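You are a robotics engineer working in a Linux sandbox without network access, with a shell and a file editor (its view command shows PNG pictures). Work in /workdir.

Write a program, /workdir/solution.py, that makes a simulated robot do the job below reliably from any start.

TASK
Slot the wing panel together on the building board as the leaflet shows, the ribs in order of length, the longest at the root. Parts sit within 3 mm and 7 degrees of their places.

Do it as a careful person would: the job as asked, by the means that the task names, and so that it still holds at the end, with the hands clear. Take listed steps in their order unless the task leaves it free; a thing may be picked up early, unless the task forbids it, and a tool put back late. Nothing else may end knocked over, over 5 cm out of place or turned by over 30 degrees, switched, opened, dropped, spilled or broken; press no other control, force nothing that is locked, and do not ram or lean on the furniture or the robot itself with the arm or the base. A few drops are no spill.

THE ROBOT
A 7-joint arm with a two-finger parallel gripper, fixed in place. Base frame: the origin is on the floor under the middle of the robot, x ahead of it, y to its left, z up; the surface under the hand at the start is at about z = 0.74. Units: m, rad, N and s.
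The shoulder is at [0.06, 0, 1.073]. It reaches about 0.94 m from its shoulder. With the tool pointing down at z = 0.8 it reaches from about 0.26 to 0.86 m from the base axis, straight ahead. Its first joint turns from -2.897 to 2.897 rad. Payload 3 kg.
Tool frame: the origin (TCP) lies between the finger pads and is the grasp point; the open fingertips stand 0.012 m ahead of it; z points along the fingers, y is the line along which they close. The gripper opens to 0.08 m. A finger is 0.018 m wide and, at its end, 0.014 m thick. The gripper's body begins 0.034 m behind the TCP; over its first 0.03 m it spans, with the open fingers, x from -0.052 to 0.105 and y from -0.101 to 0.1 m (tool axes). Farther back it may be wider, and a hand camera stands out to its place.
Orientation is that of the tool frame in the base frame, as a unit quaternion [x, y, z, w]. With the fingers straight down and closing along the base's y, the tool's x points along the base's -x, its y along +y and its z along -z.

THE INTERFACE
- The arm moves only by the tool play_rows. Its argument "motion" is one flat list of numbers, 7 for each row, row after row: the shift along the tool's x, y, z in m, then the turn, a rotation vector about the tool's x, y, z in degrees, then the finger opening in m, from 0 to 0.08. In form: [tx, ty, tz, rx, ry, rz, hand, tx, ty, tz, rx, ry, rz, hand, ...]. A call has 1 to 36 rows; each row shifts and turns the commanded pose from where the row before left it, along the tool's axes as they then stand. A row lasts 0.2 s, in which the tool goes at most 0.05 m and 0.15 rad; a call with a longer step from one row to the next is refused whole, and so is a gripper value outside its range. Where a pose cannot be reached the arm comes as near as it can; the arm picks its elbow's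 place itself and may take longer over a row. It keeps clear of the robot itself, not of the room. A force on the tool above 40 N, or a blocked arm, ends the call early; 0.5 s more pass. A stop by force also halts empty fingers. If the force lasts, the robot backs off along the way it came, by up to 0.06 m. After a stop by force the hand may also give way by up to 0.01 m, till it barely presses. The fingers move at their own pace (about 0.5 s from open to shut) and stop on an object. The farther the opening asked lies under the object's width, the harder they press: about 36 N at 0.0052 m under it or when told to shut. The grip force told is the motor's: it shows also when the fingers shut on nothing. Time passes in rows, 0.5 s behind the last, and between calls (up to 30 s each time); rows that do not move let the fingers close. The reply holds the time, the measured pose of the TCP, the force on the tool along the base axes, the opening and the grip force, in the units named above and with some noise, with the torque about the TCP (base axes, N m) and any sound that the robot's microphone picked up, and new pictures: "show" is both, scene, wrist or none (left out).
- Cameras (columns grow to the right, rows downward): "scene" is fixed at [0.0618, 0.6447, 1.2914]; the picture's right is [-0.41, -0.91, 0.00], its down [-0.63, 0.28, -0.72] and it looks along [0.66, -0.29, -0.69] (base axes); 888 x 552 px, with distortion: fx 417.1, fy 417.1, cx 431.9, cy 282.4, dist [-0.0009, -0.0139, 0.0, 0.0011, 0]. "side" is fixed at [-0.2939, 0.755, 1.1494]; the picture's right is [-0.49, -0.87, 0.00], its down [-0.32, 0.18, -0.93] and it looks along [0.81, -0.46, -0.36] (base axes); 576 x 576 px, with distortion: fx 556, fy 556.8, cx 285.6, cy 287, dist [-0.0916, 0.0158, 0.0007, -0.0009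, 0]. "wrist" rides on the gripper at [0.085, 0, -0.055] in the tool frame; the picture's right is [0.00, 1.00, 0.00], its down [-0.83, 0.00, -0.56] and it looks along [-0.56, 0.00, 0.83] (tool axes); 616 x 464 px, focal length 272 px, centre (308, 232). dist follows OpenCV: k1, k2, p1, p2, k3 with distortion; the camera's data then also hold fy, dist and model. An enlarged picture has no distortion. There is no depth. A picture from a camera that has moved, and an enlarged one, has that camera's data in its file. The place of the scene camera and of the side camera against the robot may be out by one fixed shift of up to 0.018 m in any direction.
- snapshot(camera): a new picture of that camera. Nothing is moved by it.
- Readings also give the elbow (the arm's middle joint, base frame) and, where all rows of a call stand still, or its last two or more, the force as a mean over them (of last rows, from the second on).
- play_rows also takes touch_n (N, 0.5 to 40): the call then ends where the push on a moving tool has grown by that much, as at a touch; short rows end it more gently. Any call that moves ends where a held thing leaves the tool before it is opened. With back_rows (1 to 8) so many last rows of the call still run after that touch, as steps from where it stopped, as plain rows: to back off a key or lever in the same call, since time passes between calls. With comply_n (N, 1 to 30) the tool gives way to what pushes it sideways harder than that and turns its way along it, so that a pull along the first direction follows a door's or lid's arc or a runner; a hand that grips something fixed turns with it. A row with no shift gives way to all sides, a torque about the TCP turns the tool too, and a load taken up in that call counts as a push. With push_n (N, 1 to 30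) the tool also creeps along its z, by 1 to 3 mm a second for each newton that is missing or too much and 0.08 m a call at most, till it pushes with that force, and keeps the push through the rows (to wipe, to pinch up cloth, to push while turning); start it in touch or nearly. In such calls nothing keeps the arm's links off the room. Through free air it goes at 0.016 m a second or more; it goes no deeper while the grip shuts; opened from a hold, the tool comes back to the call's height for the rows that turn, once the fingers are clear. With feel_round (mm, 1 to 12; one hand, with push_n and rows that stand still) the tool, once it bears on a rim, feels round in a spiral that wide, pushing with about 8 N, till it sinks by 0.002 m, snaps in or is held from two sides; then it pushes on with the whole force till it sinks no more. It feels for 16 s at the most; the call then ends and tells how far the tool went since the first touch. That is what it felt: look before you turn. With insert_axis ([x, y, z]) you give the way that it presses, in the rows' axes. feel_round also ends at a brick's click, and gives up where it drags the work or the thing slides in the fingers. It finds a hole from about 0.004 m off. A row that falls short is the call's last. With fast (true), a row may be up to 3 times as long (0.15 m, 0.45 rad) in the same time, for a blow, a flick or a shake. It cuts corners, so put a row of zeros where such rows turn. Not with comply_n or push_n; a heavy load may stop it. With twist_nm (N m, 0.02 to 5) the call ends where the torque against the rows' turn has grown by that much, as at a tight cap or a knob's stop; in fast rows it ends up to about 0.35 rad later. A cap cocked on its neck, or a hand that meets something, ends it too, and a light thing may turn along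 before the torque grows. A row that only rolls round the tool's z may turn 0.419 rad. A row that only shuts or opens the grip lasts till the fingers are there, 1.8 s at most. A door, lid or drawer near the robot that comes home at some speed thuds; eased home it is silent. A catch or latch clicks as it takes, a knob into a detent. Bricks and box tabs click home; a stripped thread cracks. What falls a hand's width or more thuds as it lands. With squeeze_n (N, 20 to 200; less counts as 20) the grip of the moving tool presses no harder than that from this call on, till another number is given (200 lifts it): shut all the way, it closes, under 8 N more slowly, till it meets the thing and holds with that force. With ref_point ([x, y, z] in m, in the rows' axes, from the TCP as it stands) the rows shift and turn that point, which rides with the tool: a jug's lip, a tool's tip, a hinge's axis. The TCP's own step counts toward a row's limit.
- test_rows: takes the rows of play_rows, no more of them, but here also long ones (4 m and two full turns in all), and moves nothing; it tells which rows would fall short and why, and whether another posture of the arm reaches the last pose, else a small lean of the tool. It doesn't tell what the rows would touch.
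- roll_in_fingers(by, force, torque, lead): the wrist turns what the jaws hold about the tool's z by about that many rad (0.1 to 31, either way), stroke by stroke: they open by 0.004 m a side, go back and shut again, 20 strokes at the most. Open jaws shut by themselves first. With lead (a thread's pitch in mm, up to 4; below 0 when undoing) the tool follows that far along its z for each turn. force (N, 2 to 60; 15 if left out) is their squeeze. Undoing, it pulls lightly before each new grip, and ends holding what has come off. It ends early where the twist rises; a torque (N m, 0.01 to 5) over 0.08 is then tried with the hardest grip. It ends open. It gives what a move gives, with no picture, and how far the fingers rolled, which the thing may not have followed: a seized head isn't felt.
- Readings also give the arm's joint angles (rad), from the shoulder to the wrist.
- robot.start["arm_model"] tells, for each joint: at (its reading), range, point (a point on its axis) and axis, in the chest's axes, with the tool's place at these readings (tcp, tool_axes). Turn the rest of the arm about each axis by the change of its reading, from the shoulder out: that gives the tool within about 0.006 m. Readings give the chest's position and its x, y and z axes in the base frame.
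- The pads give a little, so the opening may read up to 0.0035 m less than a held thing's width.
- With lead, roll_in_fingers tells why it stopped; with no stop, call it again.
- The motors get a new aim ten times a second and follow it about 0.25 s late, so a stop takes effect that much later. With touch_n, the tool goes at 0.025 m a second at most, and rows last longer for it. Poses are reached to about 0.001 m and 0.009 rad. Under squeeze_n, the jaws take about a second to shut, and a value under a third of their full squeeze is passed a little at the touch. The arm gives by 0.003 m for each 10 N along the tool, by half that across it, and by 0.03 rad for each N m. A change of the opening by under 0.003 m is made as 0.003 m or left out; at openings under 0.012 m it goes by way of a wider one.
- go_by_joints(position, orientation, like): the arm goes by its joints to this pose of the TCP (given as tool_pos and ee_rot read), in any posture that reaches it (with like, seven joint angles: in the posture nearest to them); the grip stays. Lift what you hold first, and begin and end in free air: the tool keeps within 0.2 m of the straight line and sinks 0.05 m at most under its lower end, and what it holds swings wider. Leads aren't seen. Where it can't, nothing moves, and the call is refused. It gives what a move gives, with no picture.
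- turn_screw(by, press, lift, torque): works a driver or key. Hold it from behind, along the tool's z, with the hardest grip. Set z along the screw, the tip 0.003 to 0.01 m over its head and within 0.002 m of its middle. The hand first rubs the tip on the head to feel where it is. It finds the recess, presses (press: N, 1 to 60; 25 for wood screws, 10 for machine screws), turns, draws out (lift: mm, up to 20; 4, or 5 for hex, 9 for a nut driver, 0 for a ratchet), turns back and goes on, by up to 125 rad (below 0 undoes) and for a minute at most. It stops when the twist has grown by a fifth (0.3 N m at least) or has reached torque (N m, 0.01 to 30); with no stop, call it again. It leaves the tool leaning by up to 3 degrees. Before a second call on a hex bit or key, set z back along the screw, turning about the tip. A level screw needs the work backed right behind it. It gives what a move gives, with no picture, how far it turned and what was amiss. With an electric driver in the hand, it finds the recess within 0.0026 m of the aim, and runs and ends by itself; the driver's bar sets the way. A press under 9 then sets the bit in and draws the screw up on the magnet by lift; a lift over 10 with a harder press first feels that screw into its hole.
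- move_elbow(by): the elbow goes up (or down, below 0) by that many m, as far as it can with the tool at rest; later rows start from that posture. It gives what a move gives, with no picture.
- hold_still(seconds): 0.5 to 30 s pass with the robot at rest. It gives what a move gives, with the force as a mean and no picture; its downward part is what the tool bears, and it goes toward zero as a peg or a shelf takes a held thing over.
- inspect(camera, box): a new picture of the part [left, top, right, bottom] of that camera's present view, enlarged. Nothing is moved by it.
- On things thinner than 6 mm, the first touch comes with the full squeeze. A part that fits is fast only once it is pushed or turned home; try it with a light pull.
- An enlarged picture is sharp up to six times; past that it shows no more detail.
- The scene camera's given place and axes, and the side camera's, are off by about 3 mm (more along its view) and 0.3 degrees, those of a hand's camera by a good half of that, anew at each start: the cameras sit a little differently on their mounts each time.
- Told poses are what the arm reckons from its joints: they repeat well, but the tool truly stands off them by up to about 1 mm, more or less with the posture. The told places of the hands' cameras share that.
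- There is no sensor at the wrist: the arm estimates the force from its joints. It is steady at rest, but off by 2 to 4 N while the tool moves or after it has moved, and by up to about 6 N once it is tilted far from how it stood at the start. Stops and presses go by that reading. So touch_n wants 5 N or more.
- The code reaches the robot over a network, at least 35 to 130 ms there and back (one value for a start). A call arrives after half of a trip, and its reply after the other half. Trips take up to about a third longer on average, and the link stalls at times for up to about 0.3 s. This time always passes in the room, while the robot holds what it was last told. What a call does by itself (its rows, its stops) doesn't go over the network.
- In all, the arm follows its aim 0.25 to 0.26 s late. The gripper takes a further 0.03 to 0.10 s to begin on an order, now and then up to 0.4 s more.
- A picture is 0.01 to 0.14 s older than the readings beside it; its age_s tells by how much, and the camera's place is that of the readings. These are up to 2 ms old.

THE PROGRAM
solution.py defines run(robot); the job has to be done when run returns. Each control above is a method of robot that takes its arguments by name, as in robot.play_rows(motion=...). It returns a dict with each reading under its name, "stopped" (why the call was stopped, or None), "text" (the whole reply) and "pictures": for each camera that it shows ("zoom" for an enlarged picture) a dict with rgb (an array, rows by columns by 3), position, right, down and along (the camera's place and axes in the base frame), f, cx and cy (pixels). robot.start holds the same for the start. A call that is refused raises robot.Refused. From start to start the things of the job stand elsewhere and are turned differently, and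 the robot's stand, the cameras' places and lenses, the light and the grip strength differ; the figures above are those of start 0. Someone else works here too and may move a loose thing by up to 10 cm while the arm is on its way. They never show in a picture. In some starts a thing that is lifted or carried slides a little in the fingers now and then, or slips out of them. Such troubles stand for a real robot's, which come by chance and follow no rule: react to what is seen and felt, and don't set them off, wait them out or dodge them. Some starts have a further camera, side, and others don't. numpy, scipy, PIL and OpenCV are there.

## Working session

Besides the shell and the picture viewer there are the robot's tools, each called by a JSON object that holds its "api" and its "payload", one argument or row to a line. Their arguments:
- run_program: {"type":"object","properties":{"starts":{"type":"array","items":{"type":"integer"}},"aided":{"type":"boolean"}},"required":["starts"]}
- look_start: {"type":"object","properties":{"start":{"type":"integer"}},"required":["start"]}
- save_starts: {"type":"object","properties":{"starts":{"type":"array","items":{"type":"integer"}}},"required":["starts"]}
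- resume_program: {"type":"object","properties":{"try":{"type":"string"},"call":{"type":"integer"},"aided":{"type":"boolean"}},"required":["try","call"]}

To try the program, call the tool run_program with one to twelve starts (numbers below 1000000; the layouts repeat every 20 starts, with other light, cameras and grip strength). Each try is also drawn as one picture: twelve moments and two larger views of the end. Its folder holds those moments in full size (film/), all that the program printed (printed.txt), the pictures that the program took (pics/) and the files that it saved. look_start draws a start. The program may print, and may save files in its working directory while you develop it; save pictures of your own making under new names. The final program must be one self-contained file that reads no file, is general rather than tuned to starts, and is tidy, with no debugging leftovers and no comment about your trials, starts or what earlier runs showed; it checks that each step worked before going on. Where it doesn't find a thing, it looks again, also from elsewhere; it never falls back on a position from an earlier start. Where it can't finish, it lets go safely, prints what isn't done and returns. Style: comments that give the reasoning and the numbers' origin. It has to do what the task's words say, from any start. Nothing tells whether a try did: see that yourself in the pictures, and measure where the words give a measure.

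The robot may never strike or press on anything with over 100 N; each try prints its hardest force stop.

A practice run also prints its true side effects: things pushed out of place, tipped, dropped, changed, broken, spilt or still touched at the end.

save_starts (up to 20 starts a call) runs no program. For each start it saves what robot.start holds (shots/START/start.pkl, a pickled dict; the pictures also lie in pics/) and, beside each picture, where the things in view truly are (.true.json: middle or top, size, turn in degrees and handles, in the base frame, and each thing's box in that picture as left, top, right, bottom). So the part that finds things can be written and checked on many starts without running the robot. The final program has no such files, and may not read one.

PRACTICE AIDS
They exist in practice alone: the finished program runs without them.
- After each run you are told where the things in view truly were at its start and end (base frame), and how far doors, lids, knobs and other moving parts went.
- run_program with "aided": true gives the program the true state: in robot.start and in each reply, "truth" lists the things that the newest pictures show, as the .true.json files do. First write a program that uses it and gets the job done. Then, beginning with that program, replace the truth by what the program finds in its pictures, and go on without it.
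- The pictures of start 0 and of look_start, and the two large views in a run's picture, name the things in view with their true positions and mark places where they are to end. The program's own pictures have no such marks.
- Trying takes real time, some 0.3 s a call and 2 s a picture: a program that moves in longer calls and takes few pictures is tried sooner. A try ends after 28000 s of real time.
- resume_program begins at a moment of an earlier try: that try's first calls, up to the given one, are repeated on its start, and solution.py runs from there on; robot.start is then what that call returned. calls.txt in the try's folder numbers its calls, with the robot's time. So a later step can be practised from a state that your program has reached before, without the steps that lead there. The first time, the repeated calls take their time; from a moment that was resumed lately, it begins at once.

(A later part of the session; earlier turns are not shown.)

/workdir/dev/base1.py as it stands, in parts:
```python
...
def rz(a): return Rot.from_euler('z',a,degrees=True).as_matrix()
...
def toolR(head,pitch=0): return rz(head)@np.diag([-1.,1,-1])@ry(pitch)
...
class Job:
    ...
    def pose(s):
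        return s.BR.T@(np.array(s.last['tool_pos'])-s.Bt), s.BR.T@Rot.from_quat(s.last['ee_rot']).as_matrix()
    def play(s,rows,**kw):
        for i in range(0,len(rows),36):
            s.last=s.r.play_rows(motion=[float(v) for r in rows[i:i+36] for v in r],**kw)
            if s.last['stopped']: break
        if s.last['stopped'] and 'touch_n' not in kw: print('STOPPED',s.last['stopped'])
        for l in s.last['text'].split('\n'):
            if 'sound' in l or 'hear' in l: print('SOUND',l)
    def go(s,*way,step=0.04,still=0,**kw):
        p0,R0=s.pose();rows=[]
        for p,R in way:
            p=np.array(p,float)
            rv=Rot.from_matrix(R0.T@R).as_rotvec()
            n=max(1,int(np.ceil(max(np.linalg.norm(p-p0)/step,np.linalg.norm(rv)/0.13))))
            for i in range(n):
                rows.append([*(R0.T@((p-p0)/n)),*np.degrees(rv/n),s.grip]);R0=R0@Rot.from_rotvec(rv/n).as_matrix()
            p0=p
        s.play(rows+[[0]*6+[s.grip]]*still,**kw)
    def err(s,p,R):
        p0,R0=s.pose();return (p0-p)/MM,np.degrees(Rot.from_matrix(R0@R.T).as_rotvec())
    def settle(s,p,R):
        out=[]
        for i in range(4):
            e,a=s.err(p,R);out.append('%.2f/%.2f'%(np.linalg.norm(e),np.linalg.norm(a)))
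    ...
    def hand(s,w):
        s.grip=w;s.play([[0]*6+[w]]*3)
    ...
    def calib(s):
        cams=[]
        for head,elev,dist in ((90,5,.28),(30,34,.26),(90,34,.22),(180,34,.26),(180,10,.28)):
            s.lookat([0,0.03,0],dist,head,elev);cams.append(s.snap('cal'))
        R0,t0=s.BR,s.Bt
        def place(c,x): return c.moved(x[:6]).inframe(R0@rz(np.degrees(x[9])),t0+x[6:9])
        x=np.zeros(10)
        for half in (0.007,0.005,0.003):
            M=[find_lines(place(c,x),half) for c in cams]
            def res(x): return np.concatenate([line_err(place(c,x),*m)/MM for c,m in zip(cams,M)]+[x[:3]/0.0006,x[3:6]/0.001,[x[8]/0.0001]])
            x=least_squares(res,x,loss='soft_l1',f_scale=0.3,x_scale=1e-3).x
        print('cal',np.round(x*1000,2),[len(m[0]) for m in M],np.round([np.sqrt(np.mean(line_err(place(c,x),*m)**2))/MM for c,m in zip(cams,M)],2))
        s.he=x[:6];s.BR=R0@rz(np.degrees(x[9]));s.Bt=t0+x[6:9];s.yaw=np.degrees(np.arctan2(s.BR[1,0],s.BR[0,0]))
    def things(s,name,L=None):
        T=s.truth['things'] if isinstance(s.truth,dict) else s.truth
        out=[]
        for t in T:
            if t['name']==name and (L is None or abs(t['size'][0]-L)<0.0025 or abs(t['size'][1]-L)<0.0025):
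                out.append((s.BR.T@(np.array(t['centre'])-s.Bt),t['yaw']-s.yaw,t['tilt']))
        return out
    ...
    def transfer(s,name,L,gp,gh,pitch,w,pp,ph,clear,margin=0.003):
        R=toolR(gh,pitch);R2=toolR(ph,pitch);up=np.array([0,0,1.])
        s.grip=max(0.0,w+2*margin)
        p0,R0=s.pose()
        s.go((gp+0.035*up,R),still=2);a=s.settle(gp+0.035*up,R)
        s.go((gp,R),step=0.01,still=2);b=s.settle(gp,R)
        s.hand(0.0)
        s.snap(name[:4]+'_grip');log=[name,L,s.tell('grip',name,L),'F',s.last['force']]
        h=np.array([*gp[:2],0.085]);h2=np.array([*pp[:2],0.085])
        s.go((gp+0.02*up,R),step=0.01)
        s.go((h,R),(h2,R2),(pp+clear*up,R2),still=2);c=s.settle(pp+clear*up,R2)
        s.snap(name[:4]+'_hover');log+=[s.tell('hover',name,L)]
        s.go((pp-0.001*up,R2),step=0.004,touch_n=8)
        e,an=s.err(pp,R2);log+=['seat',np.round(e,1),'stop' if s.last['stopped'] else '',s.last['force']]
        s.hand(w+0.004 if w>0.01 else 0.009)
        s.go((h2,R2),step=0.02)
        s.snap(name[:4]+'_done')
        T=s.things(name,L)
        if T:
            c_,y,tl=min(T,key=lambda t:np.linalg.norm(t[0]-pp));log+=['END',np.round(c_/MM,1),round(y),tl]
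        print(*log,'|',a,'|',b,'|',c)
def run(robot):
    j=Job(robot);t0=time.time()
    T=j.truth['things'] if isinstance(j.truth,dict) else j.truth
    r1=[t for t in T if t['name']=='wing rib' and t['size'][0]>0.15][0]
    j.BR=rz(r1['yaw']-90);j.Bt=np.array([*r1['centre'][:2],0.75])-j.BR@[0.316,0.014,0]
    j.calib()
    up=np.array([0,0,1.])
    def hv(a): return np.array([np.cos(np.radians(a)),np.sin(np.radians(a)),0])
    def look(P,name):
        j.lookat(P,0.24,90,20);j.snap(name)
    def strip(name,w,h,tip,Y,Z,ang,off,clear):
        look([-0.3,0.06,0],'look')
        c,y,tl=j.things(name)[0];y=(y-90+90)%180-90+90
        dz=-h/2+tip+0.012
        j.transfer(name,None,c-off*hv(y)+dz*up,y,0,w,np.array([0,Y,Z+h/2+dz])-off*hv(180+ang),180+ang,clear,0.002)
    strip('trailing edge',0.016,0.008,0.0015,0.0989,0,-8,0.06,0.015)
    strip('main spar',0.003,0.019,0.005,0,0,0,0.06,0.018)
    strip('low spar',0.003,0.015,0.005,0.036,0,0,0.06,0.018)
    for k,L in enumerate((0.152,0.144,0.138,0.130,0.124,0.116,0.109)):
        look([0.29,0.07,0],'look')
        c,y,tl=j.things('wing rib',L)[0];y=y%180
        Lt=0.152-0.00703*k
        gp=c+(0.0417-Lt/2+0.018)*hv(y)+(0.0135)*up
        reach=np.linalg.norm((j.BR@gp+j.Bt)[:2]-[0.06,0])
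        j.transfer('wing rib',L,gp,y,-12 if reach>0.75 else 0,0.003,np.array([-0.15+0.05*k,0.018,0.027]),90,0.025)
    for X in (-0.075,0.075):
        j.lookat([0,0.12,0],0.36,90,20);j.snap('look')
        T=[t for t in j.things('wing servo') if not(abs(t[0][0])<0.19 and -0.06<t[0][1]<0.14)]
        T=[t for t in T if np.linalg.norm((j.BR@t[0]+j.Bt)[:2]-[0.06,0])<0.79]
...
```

View /tmp/a.png

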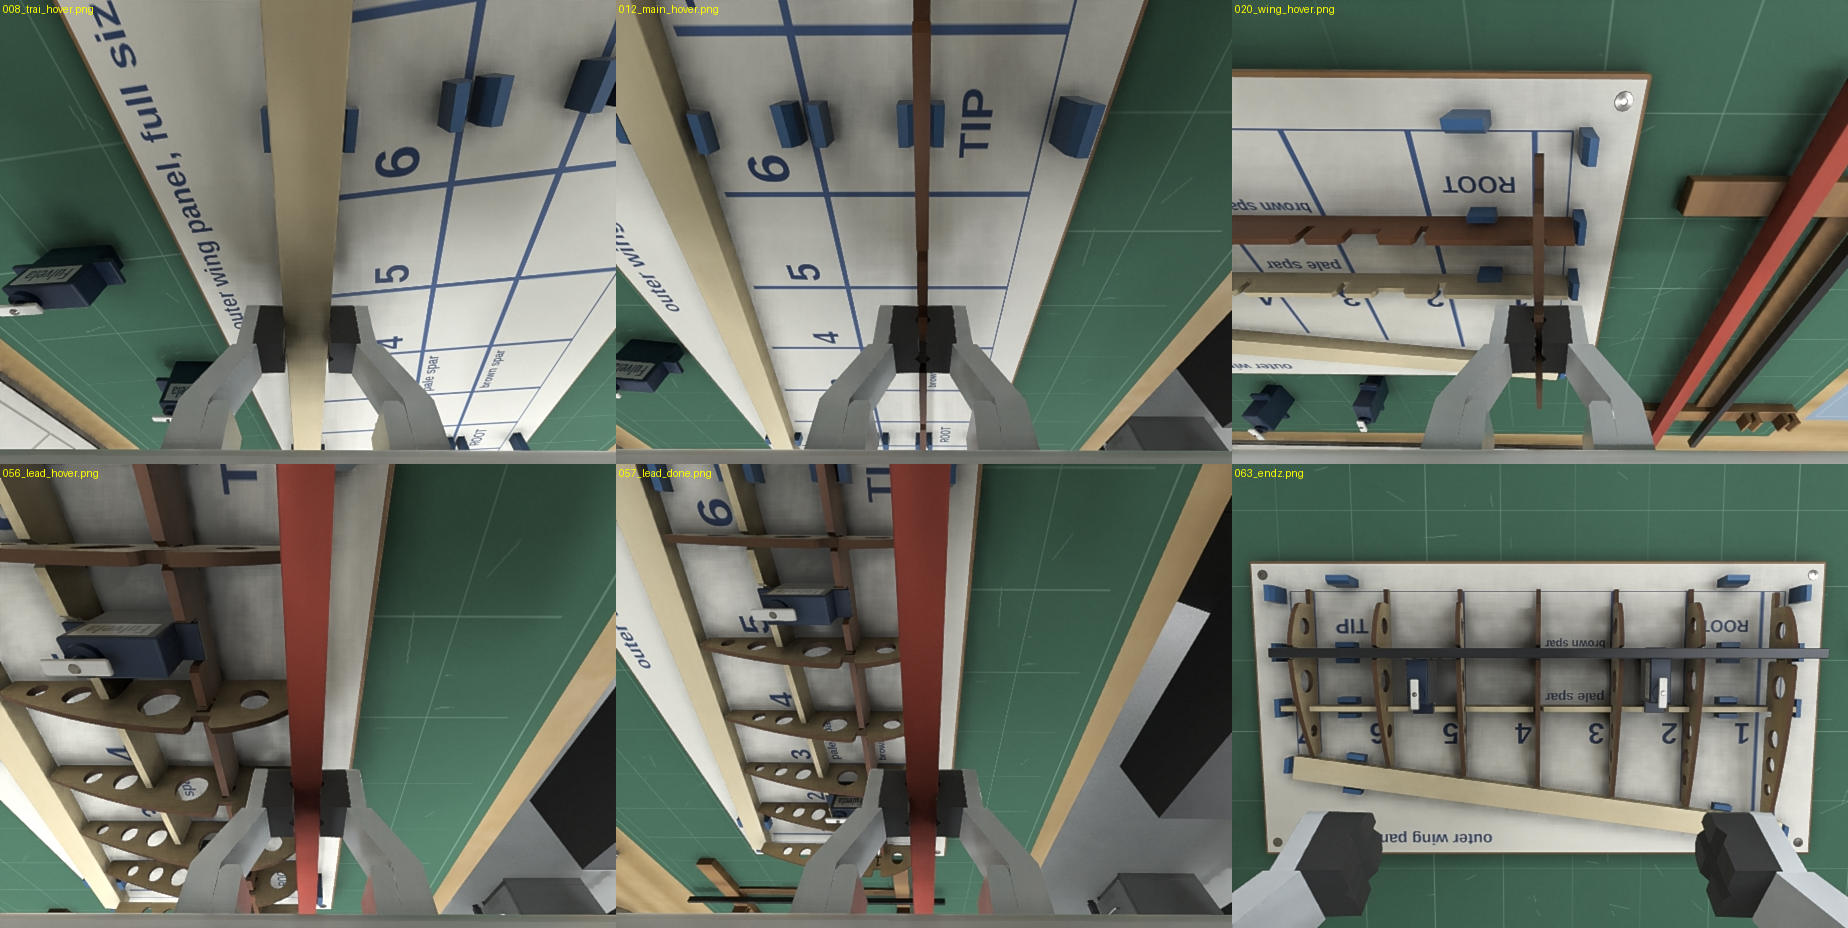

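```bash
cd /workdir; sed '/^def run(robot)/,$d' dev/base1.py > dev/baselib.py; cat > dev/e2.py <<'EOF'
def run(robot):
    j=Job(robot);j.BR=rz(-90);j.Bt=np.array([0.423,0.086,0.75])
    def show(tag,p,R):
        e,a=j.err(p,R);print(tag,j.last['clock'],np.round(e,1),np.round(a,2),np.round(j.last['joint angles'],3),j.last['force'])
    for p,R in ((np.array([-0.1,0.02,0.06]),toolR(90)),(np.array([0.06,0.0,0.06]),toolR(180))):
        j.go((p,R));show('arrive',p,R)
        for i in range(4): j.play([[0]*6+[0.08]]*2);show('zero',p,R)
        for i in range(3): j.last=robot.hold_still(seconds=1);show('hold',p,R)
        for i in range(5): j.play([[0.0002,0,0,0,0,0,0.08]]+[[0]*6+[0.08]]*2);show('x+.2',p,R)
        for i in range(5): j.play([[0,0,0,0,0,0.1,0.08]]+[[0]*6+[0.08]]*2);show('rz+.1',p,R)
        for i in range(4): j.play([[0,0,0.003,0,0,0,0.08]]*2);show('down6',p+[0,0,-0.006*(i+1)],R)
        for i in range(4): j.play([[0,0,-0.001,0,0,0,0.08]]*6);show('up6',p+[0,0,-0.006*(3-i)],R)
EOF
cat dev/baselib.py dev/e2.py > solution.py
```

```text
(no output)
```

{"api": "run_program", "payload": {
  "starts": [12],
  "aided": true
}}

```text
start 12: the program ran to its end; ended at 72 s after 52 calls; force stops 0; side effects: none; picture: runs/007_start12/film.png
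truly, at the start (base frame, m): main spar middle [0.523, 0.457, 0.757], turned 0.0 degrees; low spar middle [0.526, 0.419, 0.755], turned -2.0 degrees; trailing edge middle [0.523, 0.314, 0.752], turned 0.0 degrees; leading edge middle [0.526, 0.346, 0.753], turned -1.0 degrees; carbon spar middle [0.523, 0.39, 0.751], turned 0.0 degrees; wing rib middle [0.437, -0.23, 0.759], turned 0.0 degrees; wing rib middle [0.609, -0.21, 0.759], turned 0.0 degrees; wing rib middle [0.43, -0.15, 0.759], turned 0.0 degrees; wing rib middle [0.602, -0.25, 0.759], turned 0.0 degrees; wing rib middle [0.423, -0.27, 0.759], turned 0.0 degrees; wing rib middle [0.42, -0.19, 0.759], turned 0.0 degrees; wing rib middle [0.591, -0.17, 0.759], turned 0.0 degrees; wing servo middle [0.594, 0.099, 0.755], turned -100.0 degrees; wing servo middle [0.611, 0.006, 0.755], turned -93.0 degrees; wing leaflet middle [0.818, 0.083, 0.873], turned -91.0 degrees
truly, at the end (base frame, m): main spar middle [0.523, 0.457, 0.757], turned 0.0 degrees; low spar middle [0.526, 0.419, 0.755], turned -2.0 degrees; trailing edge middle [0.523, 0.314, 0.752], turned 0.0 degrees; leading edge middle [0.526, 0.346, 0.753], turned -1.0 degrees; carbon spar middle [0.523, 0.39, 0.751], turned 0.0 degrees; wing rib middle [0.437, -0.23, 0.759], turned 0.0 degrees; wing rib middle [0.609, -0.21, 0.759], turned 0.0 degrees; wing rib middle [0.43, -0.15, 0.759], turned 0.0 degrees; wing rib middle [0.602, -0.25, 0.759], turned 0.0 degrees; wing rib middle [0.423, -0.27, 0.759], turned 0.0 degrees; wing rib middle [0.42, -0.19, 0.759], turned 0.0 degrees; wing rib middle [0.591, -0.17, 0.759], turned 0.0 degrees; wing servo middle [0.594, 0.099, 0.755], turned -100.0 degrees; wing servo middle [0.611, 0.006, 0.755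], turned -93.0 degrees; wing leaflet middle [0.818, 0.083, 0.873], turned -91.0 degrees
2] [0.3, 0.2, 1.1]
zero 43.2 [-0.7 -0.4  1.3] [-0.16  0.16 -0.32] [-0.461  0.129  0.466  2.819 -0.257  0.215 -1.312] [0.3, 0.2, 1.1]
hold 44.9 [-0.7 -0.4  1.3] [-0.16  0.16 -0.32] [-0.461  0.129  0.466  2.819 -0.257  0.215 -1.312] [0.3, 0.2, 1.1]
hold 46.5 [-0.7 -0.4  1.3] [-0.16  0.16 -0.32] [-0.461  0.129  0.466  2.819 -0.257  0.215 -1.312] [0.3, 0.2, 1.2]
hold 48.2 [-0.7 -0.4  1.3] [-0.16  0.16 -0.32] [-0.461  0.129  0.466  2.819 -0.257  0.215 -1.312] [0.3, 0.2, 1.1]
x+.2 49.4 [-0.7 -0.4  1.3] [-0.16  0.16 -0.32] [-0.461  0.129  0.466  2.819 -0.257  0.215 -1.312] [0.4, 0.2, 1.0]
x+.2 50.7 [0.5 0.5 1.6] [-0.16  0.16 -0.32] [-0.463  0.131  0.464  2.817 -0.258  0.215 -1.316] [0.0, 0.4, 1.5]
x+.2 51.9 [0.5 0.6 1.6] [-0.16  0.16 -0.32] [-0.463  0.131  0.464  2.817 -0.258  0.215 -1.316] [0.0, 0.4, 1.5]
x+.2 53.1 [0.5 0.5 1.6] [-0.16  0.16 -0.32] [-0.463  0.131  0.464  2.817 -0.258  0.215 -1.316] [0.1, 0.5, 1.6]
x+.2 54.4 [0.5 0.6 1.6] [-0.16  0.16 -0.32] [-0.463  0.131  0.464  2.817 -0.258  0.215 -1.316] [0.0, 0.4, 1.5]
rz+.1 55.6 [0.5 0.5 1.6] [-0.16  0.16 -0.32] [-0.463  0.131  0.464  2.817 -0.258  0.215 -1.316] [0.0, 0.5, 1.5]
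rz+.1 56.9 [0.5 0.6 1.6] [-0.16  0.16 -0.32] [-0.463  0.131  0.464  2.817 -0.258  0.215 -1.316] [0.1, 0.5, 1.5]
rz+.1 58.1 [0.5 0.5 1.6] [-0.16  0.16 -0.32] [-0.463  0.131  0.464  2.817 -0.258  0.215 -1.316] [0.1, 0.4, 1.6]
rz+.1 59.4 [0.5 0.5 1.6] [-0.16  0.16 -0.32] [-0.463  0.131  0.464  2.817 -0.258  0.215 -1.316] [-0.1, 0.4, 1.6]
rz+.1 60.6 [0.5 0.5 1.6] [-0.16  0.16 -0.32] [-0.463  0.131  0.464  2.817 -0.258  0.215 -1.316] [0.1, 0.5, 1.5]
down6 61.6 [ 0.5 -0.3  0.8] [-0.16  0.16 -0.16] [-0.436  0.157  0.424  2.812 -0.316  0.197 -1.274] [0.1, 0.5, 1.1]
down6 62.7 [0.6 0.3 1. ] [-0.16  0.16 -0.32] [-0.41   0.183  0.386  2.805 -0.365  0.182 -1.237] [0.3, 0.2, 1.2]
down6 63.8 [0.5 0.2 1.1] [-0.16  0.16 -0.16] [-0.379  0.206  0.346  2.796 -0.41   0.166 -1.204] [0.3, 0.3, 0.6]
down6 64.8 [0.7 0.1 1. ] [-0.16  0.16 -0.16] [-0.347  0.23   0.304  2.789 -0.45   0.148 -1.173] [0.6, -0.1, 0.5]
up6 66.7 [0.6 0.1 1. ] [-0.16  0.16 -0.16] [-0.38   0.206  0.344  2.796 -0.41   0.164 -1.203] [0.4, -0.7, 0.0]
up6 68.5 [ 0.8 -0.   1.2] [ 0.    0.16 -0.32] [-0.412  0.182  0.387  2.805 -0.363  0.182 -1.237] [0.3, -1.1, 0.5]
up6 70.3 [ 0.5 -0.2  0.6] [-0.16  0.16 -0.32] [-0.436  0.159  0.424  2.812 -0.319  0.195 -1.271] [0.4, -0.6, 0.6]
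up6 72.2 [ 0.8 -0.1  0.8] [-0.16  0.16 -0.32] [-0.463  0.133  0.463  2.819 -0.264  0.213 -1.311] [-0.1, -0.8, 0.7]
```

```bash
cd /workdir; head -30 runs/007_start12/printed.txt
```

```text
arrive 2.6 [ 0.6  0.  -0.2] [-0.11 -0.11 -0.11] [ 0.175  0.234  0.237  2.628 -0.197  0.293  0.597] [0.1, -0.7, 0.5]
zero 3.7 [ 0.6  0.7 -0.4] [0. 0. 0.] [ 0.171  0.236  0.239  2.628 -0.194  0.29   0.592] [-0.2, -0.9, 0.6]
zero 4.7 [ 0.6  0.7 -0.3] [0. 0. 0.] [ 0.171  0.236  0.239  2.628 -0.194  0.29   0.592] [-0.2, -0.8, 0.6]
zero 5.7 [ 0.6  0.7 -0.4] [0. 0. 0.] [ 0.171  0.236  0.239  2.628 -0.194  0.29   0.592] [-0.2, -0.9, 0.6]
zero 6.8 [ 0.6  0.7 -0.4] [0. 0. 0.] [ 0.171  0.236  0.239  2.628 -0.194  0.29   0.592] [-0.1, -0.8, 0.6]
hold 8.4 [ 0.6  0.7 -0.3] [0. 0. 0.] [ 0.171  0.236  0.239  2.628 -0.194  0.29   0.592] [-0.2, -0.9, 0.6]
hold 10.1 [ 0.6  0.7 -0.4] [0. 0. 0.] [ 0.171  0.236  0.239  2.628 -0.194  0.29   0.592] [-0.2, -0.8, 0.6]
hold 11.7 [ 0.6  0.7 -0.4] [0. 0. 0.] [ 0.171  0.236  0.239  2.628 -0.194  0.29   0.592] [-0.2, -0.9, 0.6]
x+.2 13.0 [ 0.6  0.7 -0.4] [0. 0. 0.] [ 0.171  0.236  0.239  2.628 -0.194  0.29   0.592] [-0.2, -0.9, 0.7]
x+.2 14.3 [ 0.6  0.7 -0.4] [0. 0. 0.] [ 0.171  0.236  0.239  2.628 -0.194  0.29   0.592] [-0.2, -1.0, 0.6]
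x+.2 15.5 [ 0.4 -0.3 -0.3] [0. 0. 0.] [ 0.173  0.234  0.239  2.63  -0.194  0.288  0.593] [0.1, -1.1, 0.7]
x+.2 16.7 [ 0.4 -0.3 -0.3] [0. 0. 0.] [ 0.173  0.234  0.239  2.63  -0.194  0.288  0.592] [0.1, -1.2, 0.6]
x+.2 18.0 [ 0.4 -0.3 -0.3] [0. 0. 0.] [ 0.173  0.234  0.239  2.63  -0.194  0.288  0.592] [0.0, -1.2, 0.7]
rz+.1 19.2 [ 0.4 -0.3 -0.3] [0. 0. 0.] [ 0.173  0.234  0.239  2.63  -0.194  0.288  0.592] [0.1, -1.2, 0.7]
rz+.1 20.5 [ 0.4 -0.3 -0.3] [0. 0. 0.] [ 0.173  0.234  0.239  2.63  -0.194  0.288  0.592] [0.1, -1.2, 0.6]
rz+.1 21.7 [ 0.4 -0.3 -0.3] [0. 0. 0.] [ 0.173  0.234  0.239  2.63  -0.194  0.288  0.592] [0.1, -1.1, 0.7]
rz+.1 23.0 [ 0.4 -0.3 -0.3] [ 0.    0.   -0.46] [ 0.175  0.234  0.237  2.63  -0.194  0.288  0.6  ] [-0.1, -1.3, 0.4]
rz+.1 24.2 [ 0.4 -0.4 -0.3] [ 0.    0.   -0.46] [ 0.175  0.234  0.237  2.63  -0.194  0.288  0.6  ] [-0.1, -1.2, 0.5]
down6 25.2 [ 0.5 -0.3  0.3] [ 0.    0.   -0.46] [ 0.183  0.253  0.227  2.627 -0.208  0.274  0.611] [0.2, -0.1, 0.8]
down6 26.3 [ 0.2 -0.4 -0.3] [ 0.    0.   -0.46] [ 0.194  0.272  0.213  2.621 -0.223  0.258  0.623] [0.1, -0.3, 0.3]
down6 27.3 [ 0.6 -0.2  0.1] [ 0.    0.   -0.46] [ 0.202  0.293  0.199  2.616 -0.239  0.243  0.634] [0.3, 0.3, 0.5]
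down6 28.4 [ 0.6 -0.5 -0.5] [ 0.    0.   -0.46] [ 0.215  0.314  0.185  2.613 -0.253  0.229  0.644] [-0.1, 0.2, 0.5]
up6 30.2 [ 0.5 -0.9 -0.1] [ 0.    0.   -0.46] [ 0.204  0.291  0.199  2.62  -0.237  0.243  0.635] [0.4, -0.2, 0.1]
up6 32.0 [ 0.3 -0.6 -0.5] [ 0.    0.   -0.46] [ 0.195  0.274  0.211  2.623 -0.225  0.257  0.625] [0.7, 0.3, 0.7]
up6 33.9 [ 0.6 -0.2  0. ] [ 0.    0.   -0.46] [ 0.185  0.251  0.225  2.628 -0.206  0.274  0.611] [0.1, 0.4, 1.0]
up6 35.8 [ 0.7 -0.5 -0.8] [ 0.    0.   -0.46] [ 0.176  0.234  0.236  2.632 -0.192  0.288  0.6  ] [0.0, 0.7, 0.9]
arrive 39.0 [-1.1 -0.1  0.9] [-0.16  0.32 -0.  ] [-0.461  0.133  0.464  2.819 -0.26   0.213 -1.314] [0.3, 0.1, 0.9]
zero 40.0 [-0.7 -0.4  1.3] [-0.16  0.16 -0.32] [-0.461  0.129  0.466  2.819 -0.257  0.215 -1.312] [0.3, 0.3, 1.1]
zero 41.1 [-0.7 -0.4  1.3] [-0.16  0.16 -0.32] [-0.461  0.129  0.466  2.819 -0.257  0.215 -1.312] [0.3, 0.2, 1.2]
zero 42.1 [-0.7 -0.4  1.3] [-0.16  0.16 -0.32] [-0.461  0.129  0.466  2.819 -0.257  0.215 -1.312] [0.3, 0.2, 1.1]
```

```bash
cd /workdir; python3 - <<'EOF'
s=open('dev/base1.py').read()
s=s.replace("""        p0,R0=s.pose();rows=[]
        for p,R in way:""","""        if getattr(s,'cmd',None) is None: s.cmd=(np.array(s.last['tool_pos']),Rot.from_quat(s.last['ee_rot']).as_matrix())
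        p0,R0=s.BR.T@(s.cmd[0]-s.Bt),s.BR.T@s.cmd[1];rows=[]
        for p,R in way:""")
s=s.replace("""        s.play(rows+[[0]*6+[s.grip]]*still,**kw)
""","""        s.play(rows+[[0]*6+[s.grip]]*still,**kw)
        pm,Rm=s.pose();g=0.4
        if s.last['stopped'] or np.linalg.norm(pm-p0)>0.004: g=1
        p0=p0+g*(pm-p0);R0=Rot.from_rotvec(g*Rot.from_matrix(Rm@R0.T).as_rotvec()).as_matrix()@R0
        s.cmd=(s.BR@p0+s.Bt,s.BR@R0)
""")
s=s.replace("""        out=[]
        for i in range(4):
            e,a=s.err(p,R);out.append('%.2f/%.2f'%(np.linalg.norm(e),np.linalg.norm(a)))
            if np.linalg.norm(e)<0.3 and np.linalg.norm(a)<0.15: break
            if i<3: s.go((p,R),still=2)
        return ' '.join(out)""","""        e,a=s.err(p,R);return '%.1f/%.2f'%(np.linalg.norm(e),np.linalg.norm(a))""")
s=s.replace("s.hand(w+0.004 if w>0.01 else 0.009)","s.hand(max(w+0.004,0.008))")
s=s.replace("s.go((h,R),(h2,R2),(pp+clear*up,R2),still=2);c=","s.go((h,R),(h2,R2),(pp+(clear+.008)*up,R2),still=1);s.go((pp+(clear+.004)*up,R2));s.go((pp+clear*up,R2));c=")
s=s.replace("s.Bt=t0+x[6:9];","s.Bt=t0+x[6:9];s.Bt[2]=0.7502;")
s=s.replace("log+=['seat',np.round(e,1),'stop' if s.last['stopped'] else '',s.last['force']]","log+=['seat',np.round(e,1),'stop' if s.last['stopped'] else '']")
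s=s.replace(",'F',s.last['force']]","]")
s=s.replace("print('STOPPED',s.last['stopped'])","print('STOPPED',s.last['clock'],s.last['tool_pos'],s.last['stopped'][:110])")
s=s.replace("""        c,y,tl=j.things(name)[0];""","""        if not j.things(name): print('unseen',name);return
        c,y,tl=j.things(name)[0];""")
s=s.replace("""        c,y,tl=j.things('wing rib',L)[0];""","""        if not j.things('wing rib',L): print('unseen',L);continue
        c,y,tl=j.things('wing rib',L)[0];""")
s=s.replace("look([0.29,0.07,0],'look')","look([0.29,0.04,0],'look')")
s=s.replace("r1=[t for t in T if t['name']=='wing rib' and t['size'][0]>0.15][0]","r1=[t for t in T if t['name']=='wing rib' and t['size'][0]>0.15][0];j.yaw=0")
open('dev/base1.py','w').write(s)
EOF
cp dev/base1.py solution.py
```

```text
(no output)
```

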